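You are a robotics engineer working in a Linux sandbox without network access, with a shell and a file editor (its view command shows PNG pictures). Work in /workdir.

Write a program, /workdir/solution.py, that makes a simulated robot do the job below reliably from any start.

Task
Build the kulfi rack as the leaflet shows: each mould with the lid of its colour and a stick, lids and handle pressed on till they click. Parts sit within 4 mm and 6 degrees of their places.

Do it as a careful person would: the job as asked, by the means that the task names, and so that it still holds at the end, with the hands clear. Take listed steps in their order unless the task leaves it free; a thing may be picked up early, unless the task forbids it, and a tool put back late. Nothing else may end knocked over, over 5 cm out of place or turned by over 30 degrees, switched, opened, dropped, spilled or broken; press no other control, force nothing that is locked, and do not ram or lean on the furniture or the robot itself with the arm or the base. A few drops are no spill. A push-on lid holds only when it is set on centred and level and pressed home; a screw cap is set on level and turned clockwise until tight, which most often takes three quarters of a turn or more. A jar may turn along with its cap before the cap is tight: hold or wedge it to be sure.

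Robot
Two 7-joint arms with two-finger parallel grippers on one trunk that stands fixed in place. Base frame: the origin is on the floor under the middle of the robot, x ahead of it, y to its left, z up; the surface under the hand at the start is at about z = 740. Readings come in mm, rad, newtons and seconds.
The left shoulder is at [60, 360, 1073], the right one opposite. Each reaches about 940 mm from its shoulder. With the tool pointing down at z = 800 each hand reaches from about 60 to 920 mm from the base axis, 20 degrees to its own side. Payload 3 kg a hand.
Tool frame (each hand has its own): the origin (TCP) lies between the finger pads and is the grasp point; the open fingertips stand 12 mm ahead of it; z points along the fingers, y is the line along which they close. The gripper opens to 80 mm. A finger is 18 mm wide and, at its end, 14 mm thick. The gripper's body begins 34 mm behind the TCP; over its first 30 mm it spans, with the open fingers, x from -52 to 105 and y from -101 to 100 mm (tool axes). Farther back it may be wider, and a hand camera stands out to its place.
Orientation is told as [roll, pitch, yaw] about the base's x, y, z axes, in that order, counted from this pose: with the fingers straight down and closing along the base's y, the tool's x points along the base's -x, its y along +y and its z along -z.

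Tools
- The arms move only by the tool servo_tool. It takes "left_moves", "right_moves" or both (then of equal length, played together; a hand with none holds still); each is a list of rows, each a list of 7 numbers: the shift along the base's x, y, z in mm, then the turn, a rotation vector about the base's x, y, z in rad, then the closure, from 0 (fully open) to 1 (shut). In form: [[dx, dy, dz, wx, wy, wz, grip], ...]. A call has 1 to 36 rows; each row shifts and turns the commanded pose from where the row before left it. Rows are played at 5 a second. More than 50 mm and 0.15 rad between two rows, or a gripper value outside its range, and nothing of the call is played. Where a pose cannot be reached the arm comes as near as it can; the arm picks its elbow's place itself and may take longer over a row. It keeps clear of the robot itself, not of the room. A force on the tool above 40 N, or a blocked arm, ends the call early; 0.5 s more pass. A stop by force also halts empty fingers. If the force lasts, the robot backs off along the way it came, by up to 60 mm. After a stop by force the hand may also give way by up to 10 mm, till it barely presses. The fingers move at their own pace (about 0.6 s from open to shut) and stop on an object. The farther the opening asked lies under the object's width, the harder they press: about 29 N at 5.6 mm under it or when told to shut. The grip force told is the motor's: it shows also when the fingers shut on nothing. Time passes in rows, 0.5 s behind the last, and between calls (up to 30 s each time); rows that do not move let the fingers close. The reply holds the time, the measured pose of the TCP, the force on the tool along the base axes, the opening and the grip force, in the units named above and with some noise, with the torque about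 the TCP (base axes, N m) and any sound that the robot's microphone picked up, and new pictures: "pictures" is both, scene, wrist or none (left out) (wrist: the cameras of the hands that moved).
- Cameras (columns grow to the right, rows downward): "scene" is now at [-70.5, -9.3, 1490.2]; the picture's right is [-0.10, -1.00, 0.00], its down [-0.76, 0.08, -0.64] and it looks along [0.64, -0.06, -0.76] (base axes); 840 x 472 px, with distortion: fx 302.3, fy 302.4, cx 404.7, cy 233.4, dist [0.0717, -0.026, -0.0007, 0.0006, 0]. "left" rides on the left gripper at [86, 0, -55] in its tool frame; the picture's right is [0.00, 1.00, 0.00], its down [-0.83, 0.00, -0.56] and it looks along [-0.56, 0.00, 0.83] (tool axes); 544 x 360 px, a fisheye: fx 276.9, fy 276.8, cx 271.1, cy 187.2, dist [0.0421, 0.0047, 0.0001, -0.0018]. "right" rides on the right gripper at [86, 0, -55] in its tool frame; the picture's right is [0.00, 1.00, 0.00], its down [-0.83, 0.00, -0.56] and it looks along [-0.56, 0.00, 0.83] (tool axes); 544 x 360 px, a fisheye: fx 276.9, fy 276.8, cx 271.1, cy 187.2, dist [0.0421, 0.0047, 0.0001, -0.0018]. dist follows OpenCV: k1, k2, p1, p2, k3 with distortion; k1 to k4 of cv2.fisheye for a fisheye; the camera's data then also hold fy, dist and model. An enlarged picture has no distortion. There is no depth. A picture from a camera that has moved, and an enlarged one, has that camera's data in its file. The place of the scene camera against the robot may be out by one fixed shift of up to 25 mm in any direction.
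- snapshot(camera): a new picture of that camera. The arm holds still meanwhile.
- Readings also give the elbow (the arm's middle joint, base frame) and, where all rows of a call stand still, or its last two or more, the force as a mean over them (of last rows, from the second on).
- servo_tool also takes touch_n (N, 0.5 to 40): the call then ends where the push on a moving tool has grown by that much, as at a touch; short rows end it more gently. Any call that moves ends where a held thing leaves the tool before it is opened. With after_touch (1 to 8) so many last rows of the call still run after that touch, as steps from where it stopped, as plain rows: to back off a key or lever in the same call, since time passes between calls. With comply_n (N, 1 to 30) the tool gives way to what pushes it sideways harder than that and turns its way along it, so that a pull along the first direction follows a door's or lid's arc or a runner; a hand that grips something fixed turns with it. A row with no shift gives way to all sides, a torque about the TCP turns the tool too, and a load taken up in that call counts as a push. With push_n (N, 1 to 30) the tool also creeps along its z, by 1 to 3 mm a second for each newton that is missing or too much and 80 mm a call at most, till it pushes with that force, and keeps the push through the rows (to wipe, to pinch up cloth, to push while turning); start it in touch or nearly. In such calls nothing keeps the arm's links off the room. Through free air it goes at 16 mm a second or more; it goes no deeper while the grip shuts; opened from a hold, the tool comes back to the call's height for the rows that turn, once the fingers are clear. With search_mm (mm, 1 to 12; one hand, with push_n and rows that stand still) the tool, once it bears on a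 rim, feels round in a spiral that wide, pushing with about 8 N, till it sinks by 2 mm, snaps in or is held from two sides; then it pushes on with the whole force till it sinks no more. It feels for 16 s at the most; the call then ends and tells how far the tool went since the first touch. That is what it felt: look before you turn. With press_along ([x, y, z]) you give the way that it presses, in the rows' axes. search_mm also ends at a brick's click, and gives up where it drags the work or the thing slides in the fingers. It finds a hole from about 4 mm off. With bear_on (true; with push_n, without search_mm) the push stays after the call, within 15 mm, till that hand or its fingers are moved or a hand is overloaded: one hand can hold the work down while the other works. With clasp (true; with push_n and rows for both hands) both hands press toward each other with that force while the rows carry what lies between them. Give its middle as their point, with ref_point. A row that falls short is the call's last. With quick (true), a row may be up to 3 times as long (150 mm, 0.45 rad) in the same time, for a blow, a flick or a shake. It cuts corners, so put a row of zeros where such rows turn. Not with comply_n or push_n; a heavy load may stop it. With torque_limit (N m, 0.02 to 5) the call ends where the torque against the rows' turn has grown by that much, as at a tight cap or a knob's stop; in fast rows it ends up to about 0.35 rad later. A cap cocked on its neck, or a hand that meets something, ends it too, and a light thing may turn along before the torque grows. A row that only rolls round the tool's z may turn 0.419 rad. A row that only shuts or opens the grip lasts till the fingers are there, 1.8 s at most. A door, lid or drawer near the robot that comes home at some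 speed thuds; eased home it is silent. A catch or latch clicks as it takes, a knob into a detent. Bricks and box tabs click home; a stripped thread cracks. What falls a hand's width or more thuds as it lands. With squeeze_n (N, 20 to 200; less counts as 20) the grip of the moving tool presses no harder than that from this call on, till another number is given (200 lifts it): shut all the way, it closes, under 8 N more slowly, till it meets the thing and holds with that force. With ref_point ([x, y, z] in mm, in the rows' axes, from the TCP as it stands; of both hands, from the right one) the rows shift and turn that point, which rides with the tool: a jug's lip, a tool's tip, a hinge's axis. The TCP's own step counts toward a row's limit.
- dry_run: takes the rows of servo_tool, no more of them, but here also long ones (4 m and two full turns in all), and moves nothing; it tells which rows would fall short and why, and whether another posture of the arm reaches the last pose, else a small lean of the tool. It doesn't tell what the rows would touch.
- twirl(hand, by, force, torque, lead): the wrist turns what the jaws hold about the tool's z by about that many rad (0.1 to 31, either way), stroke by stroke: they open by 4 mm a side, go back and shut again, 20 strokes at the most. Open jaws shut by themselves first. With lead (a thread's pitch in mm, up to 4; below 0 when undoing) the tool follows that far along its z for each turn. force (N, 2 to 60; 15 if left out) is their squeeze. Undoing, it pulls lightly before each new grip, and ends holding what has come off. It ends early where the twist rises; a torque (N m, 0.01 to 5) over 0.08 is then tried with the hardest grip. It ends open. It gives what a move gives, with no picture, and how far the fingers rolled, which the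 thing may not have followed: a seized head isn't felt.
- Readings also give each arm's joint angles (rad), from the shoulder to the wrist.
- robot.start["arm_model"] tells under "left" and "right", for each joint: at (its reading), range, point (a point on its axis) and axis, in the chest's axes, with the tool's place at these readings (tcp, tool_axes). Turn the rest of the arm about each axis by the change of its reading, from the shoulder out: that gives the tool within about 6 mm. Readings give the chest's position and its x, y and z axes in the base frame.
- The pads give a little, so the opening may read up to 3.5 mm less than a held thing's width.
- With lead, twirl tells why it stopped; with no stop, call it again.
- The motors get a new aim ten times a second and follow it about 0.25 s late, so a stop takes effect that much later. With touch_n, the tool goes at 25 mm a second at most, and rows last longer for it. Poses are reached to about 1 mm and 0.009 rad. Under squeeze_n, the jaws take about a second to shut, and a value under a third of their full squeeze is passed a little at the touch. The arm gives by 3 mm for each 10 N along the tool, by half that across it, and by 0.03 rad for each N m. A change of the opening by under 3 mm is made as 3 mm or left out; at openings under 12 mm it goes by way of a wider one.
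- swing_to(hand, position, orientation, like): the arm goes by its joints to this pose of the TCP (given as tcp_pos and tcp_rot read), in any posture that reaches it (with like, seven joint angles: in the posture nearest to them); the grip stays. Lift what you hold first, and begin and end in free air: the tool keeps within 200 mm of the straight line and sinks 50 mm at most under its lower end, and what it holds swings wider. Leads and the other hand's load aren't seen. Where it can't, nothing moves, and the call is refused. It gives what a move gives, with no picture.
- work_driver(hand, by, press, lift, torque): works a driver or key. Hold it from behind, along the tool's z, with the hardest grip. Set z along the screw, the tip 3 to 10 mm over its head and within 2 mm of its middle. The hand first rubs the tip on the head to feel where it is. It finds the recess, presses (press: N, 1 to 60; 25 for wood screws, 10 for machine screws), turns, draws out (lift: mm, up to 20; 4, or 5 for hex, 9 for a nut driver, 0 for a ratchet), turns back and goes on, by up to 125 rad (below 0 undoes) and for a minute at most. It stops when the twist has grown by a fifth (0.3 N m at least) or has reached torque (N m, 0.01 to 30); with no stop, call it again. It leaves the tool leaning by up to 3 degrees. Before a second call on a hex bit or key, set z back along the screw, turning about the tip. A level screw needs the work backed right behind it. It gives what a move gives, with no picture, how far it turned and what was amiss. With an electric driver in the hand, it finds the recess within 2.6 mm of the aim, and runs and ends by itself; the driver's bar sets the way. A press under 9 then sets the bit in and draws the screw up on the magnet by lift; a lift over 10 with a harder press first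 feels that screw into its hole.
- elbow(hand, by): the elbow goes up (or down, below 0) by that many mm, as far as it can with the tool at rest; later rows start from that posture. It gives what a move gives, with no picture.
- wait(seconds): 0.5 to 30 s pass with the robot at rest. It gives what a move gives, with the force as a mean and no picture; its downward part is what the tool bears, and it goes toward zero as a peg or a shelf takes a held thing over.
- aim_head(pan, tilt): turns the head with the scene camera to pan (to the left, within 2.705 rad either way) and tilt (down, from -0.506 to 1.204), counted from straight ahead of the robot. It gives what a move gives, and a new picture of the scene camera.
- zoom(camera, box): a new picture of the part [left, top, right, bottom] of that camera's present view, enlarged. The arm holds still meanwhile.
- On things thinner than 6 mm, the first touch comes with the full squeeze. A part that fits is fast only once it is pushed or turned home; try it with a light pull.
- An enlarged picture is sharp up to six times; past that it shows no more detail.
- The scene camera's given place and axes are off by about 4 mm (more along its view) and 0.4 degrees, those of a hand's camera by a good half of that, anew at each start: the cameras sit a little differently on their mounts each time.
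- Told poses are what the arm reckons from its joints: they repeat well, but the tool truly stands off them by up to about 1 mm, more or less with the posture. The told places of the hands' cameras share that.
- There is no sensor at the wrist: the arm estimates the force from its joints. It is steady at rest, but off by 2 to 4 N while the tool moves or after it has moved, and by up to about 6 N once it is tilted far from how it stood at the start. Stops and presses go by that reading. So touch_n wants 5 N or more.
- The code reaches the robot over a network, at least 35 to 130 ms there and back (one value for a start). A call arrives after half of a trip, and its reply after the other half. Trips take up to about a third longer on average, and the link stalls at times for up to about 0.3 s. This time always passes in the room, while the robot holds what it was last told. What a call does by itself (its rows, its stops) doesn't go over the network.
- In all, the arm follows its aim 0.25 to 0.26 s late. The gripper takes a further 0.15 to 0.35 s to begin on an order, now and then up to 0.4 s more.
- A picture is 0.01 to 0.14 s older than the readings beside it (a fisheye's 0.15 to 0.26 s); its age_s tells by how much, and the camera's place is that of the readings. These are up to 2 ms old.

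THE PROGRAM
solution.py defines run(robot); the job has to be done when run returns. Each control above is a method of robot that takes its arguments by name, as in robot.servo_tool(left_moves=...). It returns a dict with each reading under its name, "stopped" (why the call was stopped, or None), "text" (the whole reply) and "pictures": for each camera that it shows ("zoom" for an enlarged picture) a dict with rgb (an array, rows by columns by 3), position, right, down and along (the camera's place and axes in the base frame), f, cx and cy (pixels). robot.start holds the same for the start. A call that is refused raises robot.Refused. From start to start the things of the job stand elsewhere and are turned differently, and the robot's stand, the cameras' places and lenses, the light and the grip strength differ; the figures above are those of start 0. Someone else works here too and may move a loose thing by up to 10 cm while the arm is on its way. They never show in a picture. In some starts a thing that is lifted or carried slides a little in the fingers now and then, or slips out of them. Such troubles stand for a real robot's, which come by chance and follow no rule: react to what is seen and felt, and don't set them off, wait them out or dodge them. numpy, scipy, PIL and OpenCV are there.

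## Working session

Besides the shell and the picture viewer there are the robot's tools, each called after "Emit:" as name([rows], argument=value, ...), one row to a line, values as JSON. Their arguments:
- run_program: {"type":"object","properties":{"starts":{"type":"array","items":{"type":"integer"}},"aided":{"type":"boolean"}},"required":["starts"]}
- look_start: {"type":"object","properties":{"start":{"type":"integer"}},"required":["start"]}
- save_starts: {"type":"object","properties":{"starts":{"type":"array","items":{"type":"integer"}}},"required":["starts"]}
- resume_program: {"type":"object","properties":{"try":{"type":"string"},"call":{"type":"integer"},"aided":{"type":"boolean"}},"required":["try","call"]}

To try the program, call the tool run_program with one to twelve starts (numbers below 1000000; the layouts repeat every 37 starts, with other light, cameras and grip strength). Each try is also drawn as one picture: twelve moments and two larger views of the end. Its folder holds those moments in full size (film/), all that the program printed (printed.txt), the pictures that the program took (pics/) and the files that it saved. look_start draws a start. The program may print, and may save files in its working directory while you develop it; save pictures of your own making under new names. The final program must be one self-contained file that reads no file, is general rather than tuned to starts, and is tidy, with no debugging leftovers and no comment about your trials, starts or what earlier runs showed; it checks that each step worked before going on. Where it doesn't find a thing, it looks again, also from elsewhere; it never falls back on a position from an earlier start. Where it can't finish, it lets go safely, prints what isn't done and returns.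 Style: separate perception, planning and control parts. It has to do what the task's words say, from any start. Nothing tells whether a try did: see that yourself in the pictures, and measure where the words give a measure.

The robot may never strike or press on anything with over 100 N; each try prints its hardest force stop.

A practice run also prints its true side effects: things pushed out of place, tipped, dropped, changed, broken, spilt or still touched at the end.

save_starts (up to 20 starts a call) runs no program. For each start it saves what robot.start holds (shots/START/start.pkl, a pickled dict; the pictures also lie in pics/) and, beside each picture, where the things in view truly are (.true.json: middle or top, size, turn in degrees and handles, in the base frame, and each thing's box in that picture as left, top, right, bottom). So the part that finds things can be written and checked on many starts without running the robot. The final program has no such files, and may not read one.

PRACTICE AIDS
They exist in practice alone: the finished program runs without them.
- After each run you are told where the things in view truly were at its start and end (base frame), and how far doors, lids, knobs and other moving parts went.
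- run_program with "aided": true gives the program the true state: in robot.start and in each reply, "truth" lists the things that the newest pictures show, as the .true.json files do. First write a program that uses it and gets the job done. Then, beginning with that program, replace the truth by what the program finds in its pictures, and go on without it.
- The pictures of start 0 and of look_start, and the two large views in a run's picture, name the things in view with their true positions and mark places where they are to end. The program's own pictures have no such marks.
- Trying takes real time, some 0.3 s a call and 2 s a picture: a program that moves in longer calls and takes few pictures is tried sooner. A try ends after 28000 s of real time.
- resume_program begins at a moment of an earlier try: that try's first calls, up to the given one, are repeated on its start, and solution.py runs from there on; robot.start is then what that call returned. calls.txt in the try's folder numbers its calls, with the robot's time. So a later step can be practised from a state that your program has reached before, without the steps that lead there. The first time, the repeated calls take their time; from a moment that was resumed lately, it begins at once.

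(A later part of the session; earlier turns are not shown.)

```bash
cd /workdir; cat src/a_geometry.py src/b_fit.py
```

```text
"""Builds the kulfi rack: posts, deck, moulds, lids, sticks and handle, in the leaflet's order.

The file has these parts: geometry (shapes of the parts and of the hand), perception (finding and
measuring parts in pictures), planning (choosing arm, grip and way), control (moving the arms),
keeping track of the things (where to look, and when), handling parts, and the job itself.
Lengths are in mm and angles in rad; poses are 4 x 4 matrices.
"""
import contextlib
import copy
import functools
import heapq
import itertools
from collections import Counter
from dataclasses import dataclass, replace

import cv2
import numpy as np
from scipy import ndimage
from scipy.optimize import least_squares
from scipy.spatial import ConvexHull, cKDTree
from scipy.spatial.transform import Rotation

# ======================================================================================
# Geometry
# ======================================================================================

TABLE = 740.0
UP = np.array([0.0, 0.0, 1.0])
DEG = np.pi / 180


def make_pose(position=(0, 0, 0), turn=(0, 0, 0)):
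    """The pose with this position and this rotation vector."""
    pose = np.eye(4)
    pose[:3, :3] = Rotation.from_rotvec(turn).as_matrix()
    pose[:3, 3] = position
    return pose


def upright(x, y, z, yaw=0.0):
    return make_pose((x, y, z), (0, 0, yaw))


def shifted(pose, shift):
    return make_pose(shift) @ pose


def raised(pose, height):
    return shifted(pose, height * UP)


def facing_away(pose):
    """The pose of a symmetric long part in which its y points away from the robot."""
    return pose if pose[:2, 1] @ pose[:2, 3] > 0 else pose @ upright(0, 0, 0, np.pi)


def carry(pose, points):
    """Points given in the frame of a pose, as seen from outside."""
    return np.asarray(points, float) @ pose[:3, :3].T + pose[:3, 3]


def inside_frame(pose, points):
    """Points given from outside, as seen in the frame of a pose."""
    return (np.asarray(points, float) - pose[:3, 3]) @ pose[:3, :3]


def yaw_of(pose):
    return np.arctan2(pose[1, 0], pose[0, 0])


def lean_of(pose):
    return np.arccos(np.clip(pose[2, 2], -1, 1))


def wrap(angle):
    return (angle + np.pi) % (2 * np.pi) - np.pi


def unit(vectors):
    return vectors / (np.linalg.norm(vectors, axis=-1, keepdims=True) + 1e-9)


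def dot(first, second):
    return (first * second).sum(-1)


def spread(xs, ys, zs):
    return np.array(list(itertools.product(xs, ys, zs)), float)


def circle(radius, z, spacing, centre=(0, 0)):
    """Points and tangents round a level circle."""
    a = np.linspace(0, 2 * np.pi, max(14, int(2 * np.pi * radius / spacing)), endpoint=False)
    points = np.c_[centre[0] + radius * np.cos(a), centre[1] + radius * np.sin(a), a * 0 + z]
    return points, np.c_[-np.sin(a), np.cos(a), a * 0]


def segment(start, end, spacing):
    """Points and tangents along a straight line, without its ends."""
    start, along = np.asarray(start, float), np.subtract(end, start)
    count = max(2, int(np.linalg.norm(along) / spacing))
    steps = (np.arange(count)[:, None] + 0.5) / count
    return start + steps * along, np.tile(unit(along), (count, 1))


class Lathe:
    """A solid of revolution. Wall and bore are lists of (z, radius); rims show as edges."""

    def __init__(self, wall, rims=(), bore=None, at=(0, 0, 0), turn=(0, 0, 0), outline=True):
        self.wall, self.rims, self.outline = np.array(wall, float), rims, outline
        self.bore = None if bore is None else np.array(bore, float)
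        self.pose = make_pose(at, turn)

    def curves(self, eye, spacing):
        found = [circle(r, z, spacing) for z, r in self.rims]
        bearing, distance = np.arctan2(eye[1], eye[0]), np.hypot(eye[0], eye[1]) + 1e-6
        for (z0, r0), (z1, r1) in zip(self.wall, self.wall[1:]):
            if not self.outline or z1 - z0 < 4:
                continue
            cosine = (r0 + (r1 - r0) * (eye[2] - z0) / (z1 - z0)) / distance
            if abs(cosine) < 0.95:
                for a in bearing + np.array([-1, 1]) * np.arccos(cosine):
                    c, s = np.cos(a), np.sin(a)
                    found.append(segment((r0 * c, r0 * s, z0), (r1 * c, r1 * s, z1), spacing))
        return found

    def contains(self, points):
        radius, z = np.hypot(points[..., 0], points[..., 1]), points[..., 2]
        within = (z > self.wall[0, 0] + 0.1) & (z < self.wall[-1, 0] - 0.1)
        within &= radius < np.interp(z, *self.wall.T) - 0.1
        if self.bore is not None:
            within &= radius > np.interp(z, *self.bore.T) + 0.1
        return within

    def balls(self):
        low, high = self.wall[0, 0], self.wall[-1, 0]
        levels = np.linspace(low + 1, high - 1, int((high - low) / 9) + 2)
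        found = []
        for z, r in zip(levels, np.interp(levels, *self.wall.T)):
            if r < 5:
                found.append([[0, 0, z, r]])
            else:
                ring = circle(r - 1, z, 9)[0][::1 if r > 10 else 2]
                found.append(np.c_[ring, np.ones(len(ring))])
        return np.vstack(found)


class Plate:
    """A flat box from z = 0 up. Holes are (x, radius) along its middle line."""

    def __init__(self, size, corner=0, holes=(), at=(0, 0, 0), turn=(0, 0, 0), underside=True):
        self.half, self.top = np.array(size[:2]) / 2, size[2]
        self.levels = (0, self.top) if underside else (self.top,)
        self.corner, self.holes, self.pose = corner, holes, make_pose(at, turn)

    def curves(self, eye, spacing):
        (a, b), c = self.half, self.corner
        found = []
        for z in self.levels:
            found += [circle(r, z, spacing, (x, 0)) for x, r in self.holes]
            for s in (-1, 1):
                found.append(segment((c - a, s * b, z), (a - c, s * b, z), 2 * spacing))
                found.append(segment((s * a, c - b, z), (s * a, b - c, z), spacing))
        return found

    def contains(self, points):
        x, y, z = np.moveaxis(points, -1, 0)
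        within = (abs(x) < self.half[0] - 0.1) & (abs(y) < self.half[1] - 0.1)
        within &= (z > 0.1) & (z < self.top - 0.1)
        for centre, radius in self.holes:
            within &= np.hypot(x - centre, y) > radius + 0.1
        return within

    def balls(self):
        spacing = np.clip(self.half[1] / 8, 9, 30)
        x, y = np.meshgrid(*[np.linspace(-h, h, int(2 * h / spacing) + 2) for h in self.half])
        top = np.c_[x.ravel(), y.ravel(), np.full(x.size, self.top - 0.5)]
        return np.c_[top, np.full(x.size, 0.5)][self.contains(top * (0.99, 0.99, 1))]


class Shape:
    """A part made of solids. Its edges are sampled at the given spacing.

    The marks are points in it that show a paint (none: the part's own colour) from any side.
    """

    def __init__(self, solids, spacing, marks=(), paint=""):
        self.solids, self.spacing, self.marks, self.paint = solids, spacing, marks, paint
        clouds = [(solid.pose, solid.balls()) for solid in solids]
        self.balls = np.vstack([np.c_[carry(pose, b[:, :3]), b[:, 3]] for pose, b in clouds])
        self.middle = (self.balls[:, :3].min(0) + self.balls[:, :3].max(0)) / 2
        self.radius = np.linalg.norm(self.balls[:, :3] - self.middle, axis=1).max() + 5
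        self.round = len(solids) == 1 and isinstance(solids[0], Lathe)

    def edges(self, eye):
        """Points and tangents of the edges as seen from the eye, hidden ones included."""
        points, tangents = [], []
        for solid in self.solids:
            for along, tangent in solid.curves(inside_frame(solid.pose, eye), self.spacing):
                points.append(carry(solid.pose, along))
                tangents.append(tangent @ solid.pose[:3, :3].T)
        return np.vstack(points), np.vstack(tangents)

    def contains(self, points):
        return np.any([s.contains(inside_frame(s.pose, points)) for s in self.solids], axis=0)


PIN_PLACES = (-122.0, 122.0)
MOULD_PLACES = {"orange": -81.0, "green": -27.0, "pink": 27.0, "purple": 81.0}
POST_STANDS = spread((-36, 36), [0], [8])
STICK_STANDS = spread((-54, -18, 18, 54), [40], [8])
DECK_STAND, HANDLE_STAND = (0, 0, 20), (0, 45.5, 9)
BAR_HEIGHT = 103.5
LEAFLET_LEAN = 29 * DEG

BASE = Shape(
    [Plate((275.7, 83.8, 9), corner=14, at=(0, 0, 0.8))]
    + [Lathe([(10, 11), (26.2, 11)], [(26.2, 11), (26.2, 7.8), (24.5, 6.4)], at=(x, 0, 0),
             bore=[(24.5, 6.4), (26.2, 7.8)]) for x in PIN_PLACES], 2.5,
    spread((-100, 0, 100), (-30, 30), [6]), "pale")
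POST = Shape([Lathe([(0, 4.8), (1.5, 6), (17, 6), (17.01, 8.9), (48.2, 8.9), (48.21, 4), (64, 4),
                     (68, 1.5)], [(1.2, 5.7), (17, 8.9), (48.2, 8.9)])], 1.5,
             spread((-4, 4), (-4, 4), (26, 35, 44)), "black")
DECK = Shape([Plate((272.3, 54, 4.7), at=(0, 0, 0.3), holes=[(x, 4.8) for x in PIN_PLACES]
                    + [(x, 19.5) for x in MOULD_PLACES.values()])], 3,
             spread((-108, -54, 0, 54, 108), (-19, 19), [3]), "pale")
MOULD = Shape([Lathe(
    [(0, 14.2), (58.2, 18.9), (58.3, 19.55), (75.1, 21), (75.2, 20.3), (85.2, 21.05)],
    [(0.7, 14.25), (58.3, 19.55), (75.1, 21), (85.2, 21.05), (85.2, 20.15), (77.7, 20.1)],
    bore=[(77.2, -1), (77.3, 20.15), (85.2, 20.15)])], 2.5, circle(15, 68, 9)[0])
LID = Shape([Lathe([(0, 24), (11, 24), (11.01, 7.5), (19, 7.5)],
                   [(0, 24), (11, 24), (19, 7.5), (17, 3)], bore=[(17, 3), (19, 5)])], 2,
            circle(17, 5, 9)[0])
STICK_WALL = [(0, 1.6), (1.5, 2.5), (123.5, 2.5), (125, 1.6)]
STICK = Shape([Lathe(STICK_WALL, STICK_WALL)], 6, spread([0], [0], range(8, 120, 10)), "straw")
HANDLE = Shape(
    [Lathe([(0, 8.9), (22, 8.9), (22.01, 3), (92, 3)], [(0, 8.9), (22, 8.9)], at=(x, 0, 0))
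     for x in PIN_PLACES]
    + [Lathe([(0, 7.8), (42, 7.8), (45, 5.8), (45.01, 3), (115, 3)], [(45, 5.8), (45, 3.05)],
             at=(0, 0, BAR_HEIGHT), turn=(0, side * np.pi / 2, 0)) for side in (-1, 1)], 2.5,
    np.vstack([spread((-36, -12, 12, 36), [0], [BAR_HEIGHT]), spread(PIN_PLACES, [0], (7, 15))]),
    "red")
HOLDER = Shape(
    [Plate((150, 76, 8), corner=8, at=(0, 19, 0))]
    + [Lathe([(0, 8), (35, 8)], [(35, 8)], at=stand) for stand in STICK_STANDS]
    + [Lathe([(0, 10), (10, 10)], [(10, 10)], at=stand) for stand in POST_STANDS], 3)
TRAY = Shape(
    [Plate((278, 90, 8), corner=6, at=(0, 18, 0))]
    + [Plate((8, 58, 12), at=(x, 1, 8)) for x in (-54, 54)]
    + [Lathe([(8, 4), (21, 4)], [(21, 4)], at=(x, HANDLE_STAND[1], 0)) for x in PIN_PLACES], 3)
LEAFLET = Shape([Plate((420, 300, 8), turn=(np.pi / 2 - LEAFLET_LEAN, 0, 0), underside=False,
                       at=carry(make_pose(turn=(-LEAFLET_LEAN, 0, 0)), (0, 8, 150)))], 8)
LEAFLET_PROP = Shape([Plate((420, 265, 2), at=(0, 165, 131), turn=(-1.43, 0, 0))], 50)


@dataclass(eq=False)
class Thing:
    """Something on the table, with the pose where it was last seen.

    The carrier is the thing that it sits in. If it is missing, lost_at tells where to look first.
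    """
    name: str
    shape: Shape
    pose: np.ndarray
    colour: str = ""
    carrier: "Thing" = None
    lost_at: np.ndarray = None

    @property
    def middle(self):
        return carry(self.pose, self.shape.middle)

    @property
    def points(self):
        return carry(self.pose, self.shape.balls[:, :3])

    @property
    def lost(self):
        return self.lost_at is not None or (self.carrier is not None and self.carrier.lost)

    @property
    def is_loose(self):
        """Whether it stands by itself and belongs to what may be moved."""
        return self.carrier is None and self.shape not in (TRAY, LEAFLET, LEAFLET_PROP)

    def miss(self):
        """Takes note that it is not where it was; what it sits in may have been moved."""
        for thing in filter(None, (self, self.carrier)):
            thing.lost_at = thing.middle

    def is_at(self, pose):
        """Whether this pose is its own, as nearly as a picture tells."""
        off = carry(pose, self.shape.middle) - self.middle
        axes = abs(dot(pose[:3, :3].T, self.pose[:3, :3].T))[[2] if self.shape.round else [0, 2]]
        return np.hypot(*off[:2]) < 7.5 and abs(off[2]) < 4.5 and axes.min() > np.cos(6 * DEG)

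    def balls(self):
        return np.c_[self.points, self.shape.balls[:, 3]]

    def contains(self, points):
        near = np.linalg.norm(points - self.middle, axis=-1) < self.shape.radius
        near[near] = self.shape.contains(inside_frame(self.pose, points[near]))
        return near


class World:
    """The things on the table, the part of it that belongs to the job, and the wall behind it.

    The wall's pose has its z pointing into the room.
    """

    def __init__(self):
        self.things = []
        self.borders = None
        self.wall = make_pose((0, 0, -1000))

    def add(self, *fields, **more):
        self.things.append(Thing(*fields, **more))
        return self.things[-1]

    def all_of(self, shape, colour=""):
        return [thing for thing in self.things if thing.shape is shape and thing.colour == colour]

    def others(self, *left_out):
        return [thing for thing in self.things if thing not in left_out]

    def riders(self, carrier):
        return [thing for thing in self.things if thing.carrier is carrier]

    def blockers(self, *left_out):
        """The things that may hide something from a camera."""
        return [thing for thing in self.others(*left_out)
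                if not thing.lost and thing.shape is not LEAFLET_PROP]

    def loose_near(self, places, *left_out):
        return [thing for thing in self.others(*left_out) if thing.is_loose
                and np.linalg.norm((thing.middle - places)[:, :2], axis=1).min() < 110]

    def assembly(self, carrier):
        """A thing and all that sits in it, as one thing."""
        if not self.riders(carrier):
            return carrier
        solids = list(carrier.shape.solids)
        for rider in self.riders(carrier):
            for solid in map(copy.copy, rider.shape.solids if rider.lost_at is None else ()):
                solid.pose = np.linalg.inv(carrier.pose) @ rider.pose @ solid.pose
                solids.append(solid)
        shape = carrier.shape
        return replace(carrier, shape=Shape(solids, shape.spacing, shape.marks, shape.paint))

    def move(self, thing, pose):
        """Takes note of where a thing was seen; what sits in it goes along."""
        for rider in self.riders(thing):
            rider.pose = pose @ np.linalg.inv(thing.pose) @ rider.pose
        thing.pose, thing.lost_at = pose, None

    def shift(self, by):
        for thing in self.things:
            thing.pose = shifted(thing.pose, by)
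        self.borders[:, 2] -= self.borders[:, :2] @ by[:2]
        self.wall = shifted(self.wall, by)

    def mark_out(self):
        """Takes the ground that the job's things stand on as the place where it may work."""
        points = np.vstack([thing.points for thing in self.blockers()])
        self.borders = ConvexHull(points[points[:, 2] < TABLE + 30, :2]).equations
< truncated lines 367-397 >
...each point from the nearest box; below zero inside."""
    over = abs(points[..., None, :] - boxes.mean(1)) - (boxes[:, 1] - boxes[:, 0]) / 2
    return (np.linalg.norm(np.maximum(over, 0), axis=-1) + np.minimum(over.max(-1), 0)).min(-1)


@dataclass
class Fingers:
    """The fingers of a hand, as something that hides parts from a camera."""
    pose: np.ndarray
    gap: float

    def contains(self, points):
        near = np.linalg.norm(points - self.pose[:3, 3], axis=-1) < 80
        local = inside_frame(self.pose, points[near])
        near[near] = box_distance(finger_boxes(self.gap), local) < 0
        return near


# ======================================================================================
# Perception: measuring a part by its edges
# ======================================================================================

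# Colours as (middle and half width of the hue in degrees), saturation range, value range.
PAINTS = {
    "orange": ((30, 16), (0.64, 2), (0.3, 2)), "green": ((103, 52), (0.26, 2), (0.18, 2)),
    "pink": ((347, 24), (0.17, 0.66), (0.35, 2)), "purple": ((285, 36), (0.2, 2), (0.15, 2)),
    "red": ((2, 13), (0.58, 2), (0.25, 2)), "pale": ((0, 999), (-1, 0.27), (0.36, 2)),
    "black": ((0, 999), (-1, 2), (-1, 0.25)), "straw": ((38, 22), (0.25, 0.75), (0.25, 2))}
DIRECTIONS = 12
RAY_STEPS = np.r_[np.geomspace(0.4, 20, 20), np.arange(24, 330, 4.0)]


class View:
    """A picture, the camera that took it and the fingers before that camera.

    The correction mends the told pose of the camera.
    """

    def __init__(self, picture, correction=np.eye(4), fingers=()):
        self.picture, self.fingers = picture, fingers
        self.rgb = np.asarray(picture["rgb"], np.float32)
        self.told = make_pose(picture["position"])
        axes = np.array([picture[axis] for axis in ("right", "down", "along")]).T
        self.told[:3, :3] = Rotation.from_matrix(axes).as_matrix()
        self.pose = self.told @ correction
        self._evidence, self._smooth, self._paint = {}, {}, {}

    @property
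    def eye(self):
        return self.pose[:3, 3]

    def project(self, points):
        picture, model = self.picture, self.picture.get("model")
        x, y, z = np.moveaxis(inside_frame(self.pose, points), -1, 0)
        z = np.maximum(z, 1.0)
        x, y = x / z, y / z
        if model == "fisheye":
            radius = np.hypot(x, y) + 1e-9
            angle = np.arctan(radius)
            gain = angle * np.polyval([*picture["dist"][::-1], 1], angle ** 2) / radius
            x, y = x * gain, y * gain
        elif model is not None:
            k1, k2, p1, p2, k3 = picture["dist"]
            r2 = np.minimum(x * x + y * y, 3.0)
            gain = 1 + k1 * r2 + k2 * r2 ** 2 + k3 * r2 ** 3
            x, y = (x * gain + 2 * p1 * x * y + p2 * (r2 + 2 * x * x),
                    y * gain + p1 * (r2 + 2 * y * y) + 2 * p2 * x * y)
        return np.stack([picture["f"] * x + picture["cx"] - 0.5,
                         picture.get("fy", picture["f"]) * y + picture["cy"] - 0.5], -1)

    def shows(self, pixels, border=3):
        height, width = self.rgb.shape[:2]
        return ((pixels >= border) & (pixels < (width - border, height - border))).all(-1)

    def scale(self, points):
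        """Pixels per mm at these points."""
        return self.picture["f"] / np.linalg.norm(points - self.eye, axis=-1)

    def sees(self, points, blockers):
        """Which points are in the picture, and hidden neither by these things nor by fingers."""
        lengths = np.linalg.norm(self.eye - points, axis=1, keepdims=True)
        shares = np.minimum(RAY_STEPS[RAY_STEPS < lengths.max()] / lengths, 1)
        rays = points[:, None] + shares[..., None] * (self.eye - points)[:, None]
        seen = self.shows(self.project(points))
        for blocker in [*blockers, *self.fingers]:
            seen[seen] = ~blocker.contains(rays[seen]).any(1)
        return seen

    def smooth(self, sigma):
        if sigma not in self._smooth:
            self._smooth[sigma] = cv2.GaussianBlur(self.rgb, (0, 0), sigma)
        return self._smooth[sigma]

    def paint(self, name):
        """A map, from 0 to 1, of how well each pixel has the named colour."""
        if name not in self._paint:
            hsv = cv2.cvtColor(self.smooth(0.8) / 255, cv2.COLOR_RGB2HSV)
            hue, saturation, value = cv2.split(hsv)
            (middle, width), *bands = PAINTS[name]
            share = np.clip((width - abs((hue - middle + 180) % 360 - 180)) / 8 + 0.5, 0, 1)
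            for channel, (low, high) in zip((saturation, value), bands):
                share *= np.clip(np.minimum(channel - low, high - channel) / 0.1 + 0.5, 0, 1)
            if name == "straw":
                share *= self.thin_lines()
            self._paint[name] = share
        return self._paint[name]

    def thin_lines(self):
        """A map, from 0 to 1, of the thin things that are brighter than what lies round them."""
        green = self.smooth(0.8)[..., 1]
        size = 2 * int(5 * self.picture["f"] / (self.eye[2] - TABLE)) + 3
        ground = cv2.morphologyEx(green, cv2.MORPH_OPEN, np.ones((size, size), np.uint8))
        return np.clip(((green + 1) / (ground + 1) - 1.04) / 0.12, 0, 1)

    def evidence(self, shrink):
        """For each direction a map, from 0 to 1, of how clearly an edge faces that way."""
        if shrink not in self._evidence:
            small = cv2.resize(self.rgb, None, fx=1 / shrink, fy=1 / shrink,
                               interpolation=cv2.INTER_AREA)
            gy, gx = np.gradient(cv2.GaussianBlur(small, (0, 0), 0.8), axis=(0, 1))
            xx, xy, yy = (gx * gx).sum(-1), (gx * gy).sum(-1), (gy * gy).sum(-1)
            maps = []
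            for a in np.arange(DIRECTIONS) * np.pi / DIRECTIONS:
                c, s = float(np.cos(a)), float(np.sin(a))
                across = np.maximum(c * c * xx + 2 * c * s * xy + s * s * yy, 0)
                maps.append(across / (across + 6 * (xx + yy - across) + 60))
            self._evidence[shrink] = np.array(maps)
        return self._evidence[shrink]


def visible_edges(view, thing, others):
    """Those edge points of a thing that the view shows, with their normals in the picture."""
    points, tangents = thing.shape.edges(inside_frame(thing.pose, view.eye))
    world = carry(thing.pose, points)
    along = unit(view.project(carry(thing.pose, points + 0.2 * tangents)) - view.project(world))
    seen = view.sees(world, [thing, *others])
    return points[seen], along[seen] @ np.array([[0, 1.0], [-1, 0]])


@dataclass
class Matches:
    """Edge points of a shape, and where a view shows an edge next to each of them."""
    view: View
    points: np.ndarray
    normals: np.ndarray
    pixels: np.ndarray
    weights: np.ndarray
    scale: np.ndarray

    def misses(self, pose):
        """How far, in mm, each point lies beside its edge if the shape has this pose."""
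        off = self.view.project(carry(pose, self.points)) - self.pixels
        return (off * self.normals).sum(1) / self.scale

    def extent(self, spacing):
        """How many points there are, if those that crowd together in the view count as one."""
        apart = np.linalg.norm(self.pixels[:, None] - self.pixels, axis=-1) / self.scale / spacing
        return np.sum(1 / np.exp(-apart ** 2).sum(1))


def match_edges(view, pose, points, normals, reach):
    """Looks for the nearest clear edge within reach (mm) across each edge point."""
    world = carry(pose, points)
    pixels, scale = view.project(world), view.scale(world)
    span = max(2.5, reach * np.median(scale))
    offsets = np.linspace(-1.5 * span, 1.5 * span, 2 * int(min(3 * span, 24)) + 1)
    step = offsets[1] - offsets[0]
    image = view.smooth(0.8 if step < 0.9 else 1.5)
    beside = normals[:, ::-1] * (1, -1)
    profiles = 0
    for side in (-1.5, 0, 1.5):
        grid = (pixels + side * beside)[:, None] + offsets[:, None] * normals[:, None]
        profiles += cv2.remap(image, grid.astype(np.float32), None, cv2.INTER_CUBIC,
                              borderMode=cv2.BORDER_REPLICATE) / 3
    slope = np.linalg.norm(np.gradient(profiles, step, axis=1), axis=2)
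    before, here, after = slope[:, :-2], slope[:, 1:-1], slope[:, 2:]
    merit = ((here >= before) & (here > after)) * np.sqrt(here)
    merit *= np.exp(-(offsets[1:-1] / span) ** 2)
    best = np.arange(len(points)), merit.argmax(1)
    bend = np.minimum(before[best] - 2 * here[best] + after[best], -1e-6)
    offset = offsets[1:-1][best[1]] + step * np.clip((before[best] - after[best]) / bend / 2, -1, 1)
    weights = (merit[best] > 0) * here[best] ** 2 / (here[best] ** 2 + 3.5 ** 2)
    return Matches(view, points, normals, pixels + offset[:, None] * normals, weights, scale)


def solve(residuals, sigmas, start, tolerance):
    """The parameters that make the residuals small, outliers aside, and stay near zero."""
    sigmas = np.asarray(sigmas, float)

    def robust(scaled):
        misses, weights = residuals(scaled * sigmas)
        damped = misses / np.sqrt(1 + (misses / tolerance) ** 2)
        return np.r_[weights * damped / 0.7, scaled]

    return least_squares(robust, start / sigmas, method="lm", max_nfev=120).x * sigmas


@dataclass
class Freedom:
    """How a thing may lie off its assumed pose: shifts along and turns about a frame's axes.

    The whole of each range is searched; each sigma tells how far off it is expected to be.
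    """
    frame: np.ndarray
    ranges: tuple
    sigmas: tuple

    def move(self, pose, by):
        return self.frame @ make_pose(by[:3], by[3:]) @ np.linalg.inv(self.frame) @ pose


@dataclass
class Fit:
    """A pose for a thing. The quality is the share of its edges that were found there.

    The extent tells how much of the pictures these edges take up.
    """
    pose: np.ndarray
    quality: float = 0.0
    extent: float = 0.0

    @property
    def support(self):
        """How much more edge it explains than chance would."""
        return (self.quality - 0.25) * self.extent


def edge_evidence(view, world, normals, step):
    """For each of many placings of the edge points, the evidence for them in a view."""
    shrink = max(1, round(0.7 * step * float(view.scale(world[len(world) // 2, 0]))))
    maps = view.evidence(shrink)
    cells = np.rint((view.project(world) + 0.5) / shrink - 0.5).astype(int)
    cells = np.clip(cells, 0, (maps.shape[2] - 1, maps.shape[1] - 1))
    facing = np.rint(np.arctan2(normals[:, 1], normals[:, 0]) / np.pi * DIRECTIONS).astype(int)
    return maps[facing % DIRECTIONS, cells[..., 1], cells[..., 0]]


def scan(views, thing, freedom, edges, count):
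    """Tries the whole range of the freedom coarsely; gives the best few offsets, and the step."""
    to_frame = np.linalg.inv(freedom.frame) @ thing.pose
    local = carry(to_frame, np.vstack([points for points, _ in edges]))
    ranges = np.array(freedom.ranges, float)
    levers = np.r_[1, 1, 1, [np.linalg.norm(np.cross(a, local), axis=1).mean() for a in np.eye(3)]]
    step = max(0.8, 1 / min(float(view.scale(thing.middle)) for view in views))
    while np.prod(2 * np.ceil(ranges * levers / step) + 1) > 16000:
        step *= 1.15
    counts = np.ceil(ranges * levers / step).astype(int)
    axes = [np.linspace(-r, r, 2 * n + 1) for r, n in zip(ranges, counts)]
    offsets = np.stack(np.meshgrid(*axes, indexing="ij"), -1).reshape(-1, 6)
    turns = Rotation.from_rotvec(offsets[:, 3:]).as_matrix().transpose(0, 2, 1)
    some, evidence = slice(None, None, max(1, len(local) // 130)), []
    for view, (points, normals) in zip(views, edges):
        if len(points):
            moved = carry(to_frame, points[some]) @ turns + offsets[:, None, :3]
            evidence.append(edge_evidence(view, carry(freedom.frame, moved), normals[some], step))
    score = np.hstack(evidence).mean(1) - 0.01 * ((offsets / freedom.sigmas) ** 2).sum(1)
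    grid = score.reshape(2 * counts + 1)
    peaks = np.flatnonzero(grid == ndimage.maximum_filter(grid, np.where(counts > 0, 5, 1)))
    return offsets[peaks[np.argsort(-score[peaks])[:count]]], step


def refine(views, thing, freedom, others, offset, step):
    """Draws a thing onto the edges near it; gives its offset and the fit."""
    for turn, reach in enumerate((2 * step, 1.4 * step, step, 0.6, 0.5)):
        pose = freedom.move(thing.pose, offset)
        if turn % 2 == 0:
            edges = [visible_edges(view, replace(thing, pose=pose), others) for view in views]
        matches = [match_edges(view, pose, points, normals, reach)
                   for view, (points, normals) in zip(views, edges) if len(points) > 5]
        if not matches:
            return offset, Fit(pose)
        weights = np.concatenate([match.weights for match in matches])
        tolerance = max(0.5 * reach, 0.7 / np.median(matches[0].scale))

        def residuals(by):
            moved = freedom.move(thing.pose, by)
            return np.concatenate([match.misses(moved) for match in matches]), weights

        offset = solve(residuals, freedom.sigmas, offset, tolerance)
    quality = np.mean(weights * np.exp(-0.5 * (residuals(offset)[0] / tolerance) ** 2))
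    extent = sum(match.extent(thing.shape.spacing) for match in matches)
    return offset, Fit(freedom.move(thing.pose, offset), quality, extent)


def measure(views, thing, freedom, others=(), tries=3):
    """Fits a thing to the views, in which the other things may hide some of it."""
    edges = [visible_edges(view, thing, others) for view in views]
    if max(len(points) for points, _ in edges) < 12:
        return Fit(thing.pose)
    starts, step = scan(views, thing, freedom, edges, tries)
    offsets, fits = zip(*[refine(views, thing, freedom, others, start, step) for start in starts])
    doubts = 0.01 * np.sum((np.array(offsets) / freedom.sigmas) ** 2, axis=1)
    supports = np.array([fit.support for fit in fits]) / max(1, *[fit.extent for fit in fits])
    return fits[np.argmax(supports - doubts)]


def calibrate(sightings, level):
    """The camera correction that makes all sightings of the deck agree, and the deck's pose.

    Each sighting is a view and the deck's pose as measured in it. The deck lies at that level.
    """
    ends = np.array([(x, 0, 5) for x in PIN_PLACES])
    seen = [inside_frame(view.pose, carry(pose, ends)) for view, pose in sightings]
    first = sightings[0][1]

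    def unpack(p):
        return (make_pose(p[:3], p[3:6]),
                upright(first[0, 3] + p[6], first[1, 3] + p[7], level, yaw_of(first) + p[8]))

    def residuals(p):
        correction, pose = unpack(p)
        misses = [carry(view.told @ correction, points) - carry(pose, ends)
                  for (view, _), points in zip(sightings, seen)]
        return np.ravel(misses), 1.4

    offset = np.zeros(9)
    for tolerance in (20.0, 1.5):
        offset = solve(residuals, (2, 2, 4, 0.004, 0.004, 0.004, 30, 30, 1), offset, tolerance)
    return unpack(offset)
```

```bash
cd /workdir; sed -n 360,402p src/a_geometry.py; cat src/c_find.py
```

```text
        self.borders[:, 2] -= self.borders[:, :2] @ by[:2]
        self.wall = shifted(self.wall, by)

    def mark_out(self):
        """Takes the ground that the job's things stand on as the place where it may work."""
        points = np.vstack([thing.points for thing in self.blockers()])
        self.borders = ConvexHull(points[points[:, 2] < TABLE + 30, :2]).equations

    def overhang(self, points):
        """How far each point lies outside that place."""
        return (points[..., :2] @ self.borders[:, :2].T + self.borders[:, 2]).max(-1)

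    def grid(self, centre, spacing):
        """Points all over that place and round it, the nearest to the centre first."""
        steps = spacing * np.arange(-5, 6)
        points = spread(steps, steps, [0]) + centre
        points = points[self.overhang(points) < 0.7 * spacing]
        return points[np.argsort(np.linalg.norm(points - centre, axis=1))]


# The hand as boxes in the tool frame, each given by two corners.
HAND_BODY = np.array([
    [(-22, -102, -104), (22, 102, -35)], [(-32, -50, -104), (32, 50, -60)],
    [(-53, -18, -86), (-20, 18, -44)], [(20, -18, -90), (111, 18, -46)],
    [(-30, -88, -145), (30, 88, -104)], [(-48, -48, -290), (48, 48, -104)]], float)


def finger_boxes(gap):
    inner = gap / 2
    one = np.array([[(-9, inner, -8), (9, inner + 15, 12)],
                    [(-10, inner + 1, -36), (10, inner + 26, -8)]])
    other = one.copy()
    other[:, :, 1] = -one[:, ::-1, 1]
    return np.vstack([one, other])


def box_distance(boxes, points):
    """Distance of each point from the nearest box; below zero inside."""
    over = abs(points[..., None, :] - boxes.mean(1)) - (boxes[:, 1] - boxes[:, 0]) / 2
    return (np.linalg.norm(np.maximum(over, 0), axis=-1) + np.minimum(over.max(-1), 0)).min(-1)


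@dataclass
# ======================================================================================
# Perception: finding a part anywhere in a picture
# ======================================================================================

@dataclass(eq=False)
class Stance:
    """A way for a part to rest, and the colours that it then shows.

    Each probe is (points of the part, colour, whether they should have it); no colour means the
    part's own. The part looks the same again after the given turn about the vertical. With no
    turn it is round, and its points are given with x toward the camera.
    """
    rest: np.ndarray
    probes: list
    turn: float = 0.0

    def at(self, height):
        """The same stance on something of this height."""
        return replace(self, rest=raised(self.rest, height))


def resting(shape, turn=(0, 0, 0)):
    """The pose of a shape that is turned so and rests on the table over the origin."""
    thing = Thing("", shape, make_pose(turn=turn))
    balls = thing.balls()
    lowest = (balls[:, 2] - balls[:, 3]).min() if any(turn) else 0
    return shifted(thing.pose, (*-thing.middle[:2], TABLE - lowest))


def on_leaflet(xs, heights):
    return np.array([(x, h * np.sin(LEAFLET_LEAN), h * np.cos(LEAFLET_LEAN))
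                     for x in xs for h in heights])


def handle_tipped(angle):
    return Stance(resting(HANDLE, (angle * DEG, 0, 0)), [
        (spread((-36, -12, 12, 36), [0], [BAR_HEIGHT]), "red", True),
        (np.vstack([spread(PIN_PLACES, [0], (7, 15)), [(0, 0, BAR_HEIGHT)]]), "red", True),
        (spread((-60, 60), [0], [BAR_HEIGHT]), "red", False)], 2 * np.pi if angle else np.pi)


def stick_tipped(angle):
    return Stance(resting(STICK, (0, angle * DEG, 0)), [
        (spread([0], [0], (8, 62, 117)), "straw", True),
        (spread([0], [0], np.linspace(5, 120, 12)), "straw", True),
        (spread([0], [0], (-16, -9, 134, 141)), "straw", False)], np.pi * (1 + (angle < 90)))


ON_TABLE = upright(0, 0, TABLE)
ON_SIDE = (0, np.pi / 2, 0)

DECK_FLAT = Stance(ON_TABLE, [
    (spread((-108, 0, 108), (-17, 17), [5]), "pale", True),
    (spread(MOULD_PLACES.values(), (-6, 6), [4]), "pale", False),
    (spread((-130, -54, 54, 130), (-19, 19), [5]), "pale", True),
    (np.vstack([spread((-100, 0, 100), (-38, 38), [3]), spread((-148, 148), (-15, 15), [3])]),
     "pale", False)], np.pi)
BASE_FLAT = Stance(ON_TABLE, [
    (spread((-100, 0, 100), (-30, 30), [10]), "pale", True),
    (spread((-128, -81, -27, 27, 81, 128), (-28, 0, 28), [10]), "pale", True),
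    (spread((-100, -35, 35, 100), (-53, 53), [8]), "pale", False),
    (spread((-150, 150), (-25, 25), [8]), "pale", False)], np.pi)
HOLDER_FULL = Stance(ON_TABLE, [
    *[(stand + spread([0], [0], (22, 29, 36)), "black", True) for stand in POST_STANDS],
    (spread((-58, -12, 0, 12, 58), (-12, 12), [37]), "black", False)], 2 * np.pi)
LEAFLET_STANDING = Stance(ON_TABLE, [
    (on_leaflet((-195, -10, 195), [8]), "pale", True),
    (spread((-190, -120, -40, 40, 120, 190), [-14], [0]), "pale", False),
    (on_leaflet((-200, 200), (25, 60, 100, 150, 220)), "pale", True),
    (np.vstack([on_leaflet((-224, 224), [4]), spread((-224, 224), [-8], [0])]), "pale", False)],
    2 * np.pi)
POST_STANDING = Stance(ON_TABLE, [
    (spread([6], (-4, 4), (22, 30, 38)), "black", True),
    (spread([0], (-17, 17), (22, 38)), "black", False)])
POST_LYING = Stance(resting(POST, ON_SIDE), [
    (spread([-3], (-3, 3), (21, 32, 43)), "black", True),
    (spread([0], (-17, 17), (21, 32, 43)), "black", False)], 2 * np.pi)
MOULD_STANDING = Stance(ON_TABLE, [
    (circle(11, 85, 9)[0], "", True),
    (np.array([(19, 0, 70), (16.5, 9.5, 70), (16.5, -9.5, 70)]), "", True),
    (spread([16], (-5, 0, 5), (25, 42)), "", False),
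    (np.vstack([spread((-8, 4), (-29, 29), [85]), [(-30, 0, 85)]]), "", False)])
MOULD_LYING = Stance(resting(MOULD, (0, np.pi / 2 - np.arctan(6.7 / 85), 0)), [
    (np.vstack([spread([-19], [0], (61, 69)), spread([-15], (-12, 12), (61, 69))]), "", True),
    (np.vstack([spread([-15], (-6, 0, 6), (8, 22, 36, 50)), [(-20, 0, 80)]]), "pale", True),
    (spread([0], (-31, 31), (20, 65)), "", False)], 2 * np.pi)
LID_FLAT = Stance(ON_TABLE, [
    (circle(17, 12, 9)[0], "", True),
    (np.vstack([spread((-8, 8), (-31, 31), [6]), [(31, 0, 0), (-31, 0, 12)]]), "", False)])
LID_OVERTURNED = Stance(resting(LID, (np.pi, 0, 0)), [
    (circle(17, 0, 9)[0], "", True),
    (np.vstack([spread((-8, 8), (-31, 31), [6]), [(33, 0, 12), (-31, 0, 0)]]), "", False)])
LID_ON_EDGE = Stance(resting(LID, ON_SIDE), [
    (np.vstack([spread([-12], (-17, 17), [6]), spread([-22], (-7, 7), [6])]), "", True),
    (np.vstack([spread([0], (-33, 33), [6]), spread([0], [0], (-26, 38))]), "", False)], 2 * np.pi)
STICK_LYING = stick_tipped(90)
HANDLE_STANDING, HANDLE_LYING = handle_tipped(0), handle_tipped(90)

# The stances in which each shape is looked for; the first is the one that it has at the start.
STANCES = {
    BASE: [BASE_FLAT], HOLDER: [HOLDER_FULL], LEAFLET: [LEAFLET_STANDING], TRAY: [],
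    DECK: [DECK_FLAT.at(DECK_STAND[2]), DECK_FLAT],
    POST: [POST_STANDING.at(8), POST_LYING],
    MOULD: [MOULD_STANDING, MOULD_LYING],
    LID: [LID_FLAT, LID_OVERTURNED, LID_ON_EDGE],
    STICK: [STICK_LYING, *map(stick_tipped, (60, 35))],
    HANDLE: [HANDLE_STANDING.at(HANDLE_STAND[2]), HANDLE_STANDING.at(40), HANDLE_LYING,
             HANDLE_LYING.at(14), *[handle_tipped(angle).at(4) for angle in (20, 40, 60, 75)]]}


def span_of(thing):
    """How far a thing reaches out sideways from its middle."""
    return np.linalg.norm((thing.points - thing.middle)[:, :2], axis=1).max()


def colour_score(view, stance, colour, x, y, yaw):
    """For each place and turn, how well the colours there match the stance's probes."""
    score, live = np.ones(len(x)), np.arange(len(x))
    for points, paint, wanted in stance.probes:
        cos, sin = np.cos(yaw[live, None]), np.sin(yaw[live, None])
        px, py, pz = carry(stance.rest, points).T
        world = np.stack(np.broadcast_arrays(x[live, None] + cos * px - sin * py,
                                             y[live, None] + sin * px + cos * py, pz), -1)
        pixels = np.rint(view.project(world)).astype(int)
        shown = view.shows(pixels, 0)
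        pixels[~shown] = 0
        share = view.paint(paint or colour)[pixels[..., 1], pixels[..., 0]]
        score[live] *= np.where(shown, share if wanted else 1 - share, 0.4 * (not wanted)).mean(1)
        live = live[score[live] > 0.15]
    return np.where(score > 0.15, score, 0)


def spot(view, thing, stance, centre, radius):
    """Yields the likeliest poses of a thing near the centre, judged by colour alone."""
    span = span_of(replace(thing, pose=stance.rest))
    step = 3.5 if span < 100 else 6.0
    x, y = np.mgrid[-radius:radius:step, -radius:radius:step].reshape(2, -1)
    x, y = np.array([x, y])[:, np.hypot(x, y) < radius] + np.array(centre)[:2, None]
    if stance.turn:
        yaws = np.arange(0, stance.turn, 1.2 * step / span)
        scores = np.array([colour_score(view, stance, thing.colour, x, y, np.full(len(x), yaw))
                           for yaw in yaws])
    else:
        yaws = np.arctan2(view.eye[1] - y, view.eye[0] - x)
        scores = colour_score(view, stance, thing.colour, x, y, yaws)[None]
    turns, places = np.nonzero(scores)
    scores = scores[turns, places]
    x, y, yaws = x[places], y[places], yaws[turns if stance.turn else places]
    while scores.any():
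        best = scores.argmax()
        yield scores[best], upright(x[best], y[best], 0, yaws[best]) @ stance.rest
        same = np.hypot(x - x[best], y - y[best]) < 20
        scores[same & (abs(wrap(yaws - yaws[best])) < np.pi / 2)] = 0


def resting_freedom(thing, reach, height=0.3):
    """Freedom of a thing that rests on something: it may lie off sideways and be turned."""
    spins = thing.shape.round and abs(thing.pose[2, 2]) > 0.98
    turn = 0 if spins else min(reach / span_of(thing), 0.3)
    return Freedom(make_pose(thing.middle), (reach, reach, height * (height > 2), 0, 0, turn),
                   (2 * reach, 2 * reach, height, 0.002, 0.002, 2 * turn + 1e-3))


def standing_freedom(thing, reach, focus=None):
    """The same for a known thing: a stick may lean, and a long part counts most at the focus."""
    if thing.shape is STICK and abs(thing.pose[2, 2]) > 0.9:
        return Freedom(make_pose(thing.middle - 45 * UP), (reach / 2, reach / 2, 0, 0.06, 0.06, 0),
                       (reach / 2.5, reach / 2.5, 0.3, 0.04, 0.04, 1e-3))
    if focus is not None and not thing.shape.round:
        return Freedom(make_pose(focus), (reach, reach, 0, 0, 0, 0.02),
                       (2 * reach, 2 * reach, 0.3, 0.002, 0.002, 0.03))
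    return resting_freedom(thing, reach)


def seated_freedom(thing):
    """Freedom of a thing that was just set down, and may stand high or lean."""
    freedom = standing_freedom(thing, 4)
    return replace(freedom, ranges=(4, 4, 4, *freedom.ranges[3:]),
                   sigmas=(4, 4, 2, 0.03, 0.03, freedom.sigmas[5]))


def held_freedom(tool, slide):
    """Freedom of a thing between the fingers: it may slide and swivel along the pads."""
    return Freedom(tool, np.array((4, 0, 7, 0, 0.12, 0)) * slide,
                   (1.5 * slide ** 2, 0.8, 1.5 * slide ** 2, 0.01 * slide, 0.05 * slide ** 2, 0.01))


def ray_freedom(thing, view):
    """Freedom of a thing whose distance from the camera is told by its size alone."""
    frame = shifted(view.pose, thing.middle - view.eye)
    return Freedom(frame, (4, 4, 35, 0, 0, 0), (20, 20, 60, 0.007, 0.007, 0.02))


def loose_freedom(thing, view):
    """Freedom of a thing that one view has shown, and that may lean or lie on something."""
    ray = unit(view.eye - thing.middle)
    across = unit(np.cross(thing.pose[:3, 2 if thing.shape.round else 0], ray))
    frame = make_pose(thing.middle)
    frame[:3, :3] = np.c_[across, np.cross(ray, across), ray]
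    if thing.shape is STICK:
        return Freedom(frame, (0, 20, 60, 0.8, 0, 0), (8, 40, 80, 1.0, 0.05, 0.2))
    dip = min(16 / thing.shape.radius, 0.4)
    return Freedom(frame, (0, 0, 20, dip, 0.25 * (not thing.shape.round), 0),
                   (8, 8, 25, 0.4, 0.05 if thing.shape.round else 0.4, 0.2))


def leaning_freedom(thing):
    """Freedom of a round part that may stand aslant."""
    return Freedom(make_pose(thing.middle), (14, 14, 0, 0.45, 0.45, 0), (15, 15, 3, 0.4, 0.4, 1e-3))


def hidden_share(view, thing, others):
    """How much of a thing's upper side lies behind other things or outside the view."""
    top = thing.points[thing.points[:, 2] >= np.median(thing.points[:, 2]) - 0.1][::3]
    return 1 - view.sees(top, others).mean()


def vetted(fit, views, thing, others):
    """The fit, counting for less if the thing's colour lacks there or it is sunk in the table."""
    there, shares = replace(thing, pose=fit.pose), []
    if there.points[:, 2].min() < TABLE - 5:
        return Fit(fit.pose)
    if not len(thing.shape.marks):
        return fit
    marks = carry(fit.pose, thing.shape.marks)
    for view in views:
        columns, rows = np.rint(view.project(marks[view.sees(marks, others)])).astype(int).T
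        shares += list(view.paint(thing.shape.paint or thing.colour)[rows, columns])
    return replace(fit, quality=fit.quality * min(np.mean(shares or 0) / 0.3, 1))


def is_taken(thing, others):
    """Whether another thing is known to be at this thing's place."""
    if thing.shape is STICK:
        return any(np.mean(cKDTree(other.points).query(thing.points)[0] < 8) > 0.5
                   for other in others if other.shape is STICK)
    return any(np.linalg.norm(other.middle - thing.middle) < 14 for other in others
               if other.shape is thing.shape or other.colour == thing.colour != "")


def find(view, thing, stance, centre, radius, others=(), height=0.3):
    """Where the view may show the thing near the centre, the best fit first."""
    fits = []
    for colours, pose in itertools.islice(spot(view, thing, stance, centre, radius), 25):
        there = replace(thing, pose=pose)
        if len(fits) == 6 or any(fit.quality > 0.9 * colours ** 0.5 for fit in fits):
            break
        end_on = thing.shape is STICK and abs(unit(view.eye - there.middle) @ pose[:3, 2]) > 0.9
        if hidden_share(view, there, others) < 0.6 and not is_taken(there, others) and not end_on:
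            freedom = resting_freedom(there, 10, height)
            fit = measure([view], there, freedom, others, tries=1 + (stance.turn > 0))
            fits.append(Fit(fit.pose, fit.quality * colours ** 0.5))
    return best_of(fits)


def best_of(fits):
    return sorted(fits, key=lambda fit: -fit.quality)


def guess(view, thing, stances, centre, radius, others):
    """Where the view may show a missing thing: near its last pose, or in any stance."""
    fits = [measure([view], thing, standing_freedom(thing, reach), others)
            for reach in (12, 110)[:1 + (not thing.shape.round)]]
    fits = [vetted(fit, [view], thing, others) for fit in fits
            if not is_taken(replace(thing, pose=fit.pose), others)]
    for stance in stances:
        fits += find(view, thing, stance, centre, radius, others)
    return best_of(fits)


def confirm(views, thing, others):
    """Fits a guess from the first view to all views: as it was if that holds, else freely."""
    freedoms = [standing_freedom(thing, 4), loose_freedom(thing, views[0])]
    if thing.shape.round and abs(thing.pose[2, 2]) > 0.7:
        freedoms.append(leaning_freedom(thing))
    rested, *freer = [vetted(measure(views, thing, freedom, others), views, thing, others)
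                      for freedom in freedoms]
    freest = max(freer, key=lambda fit: fit.support)
    return freest if freest.support > 1.13 * max(rested.support, 0) else rested


def find_wall(view, leaflet):
    """The pale wall behind the leaflet, which stands where the table ends."""
    depths = np.arange(160, 300, 2)
    points = carry(leaflet, spread(np.arange(260, 331, 10), depths, [0]))
    pixels = np.rint(view.project(points)).astype(int)
    shown = view.shows(pixels, 0)
    pixels[~shown] = 0
    pale = np.where(shown, view.paint("pale")[pixels[:, 1], pixels[:, 0]], 1)
    depth = depths[np.argmax(pale.reshape(-1, len(depths)).mean(0) > 0.5)]
    return leaflet @ make_pose((0, depth - 4, 0), (np.pi / 2, 0, 0))
```

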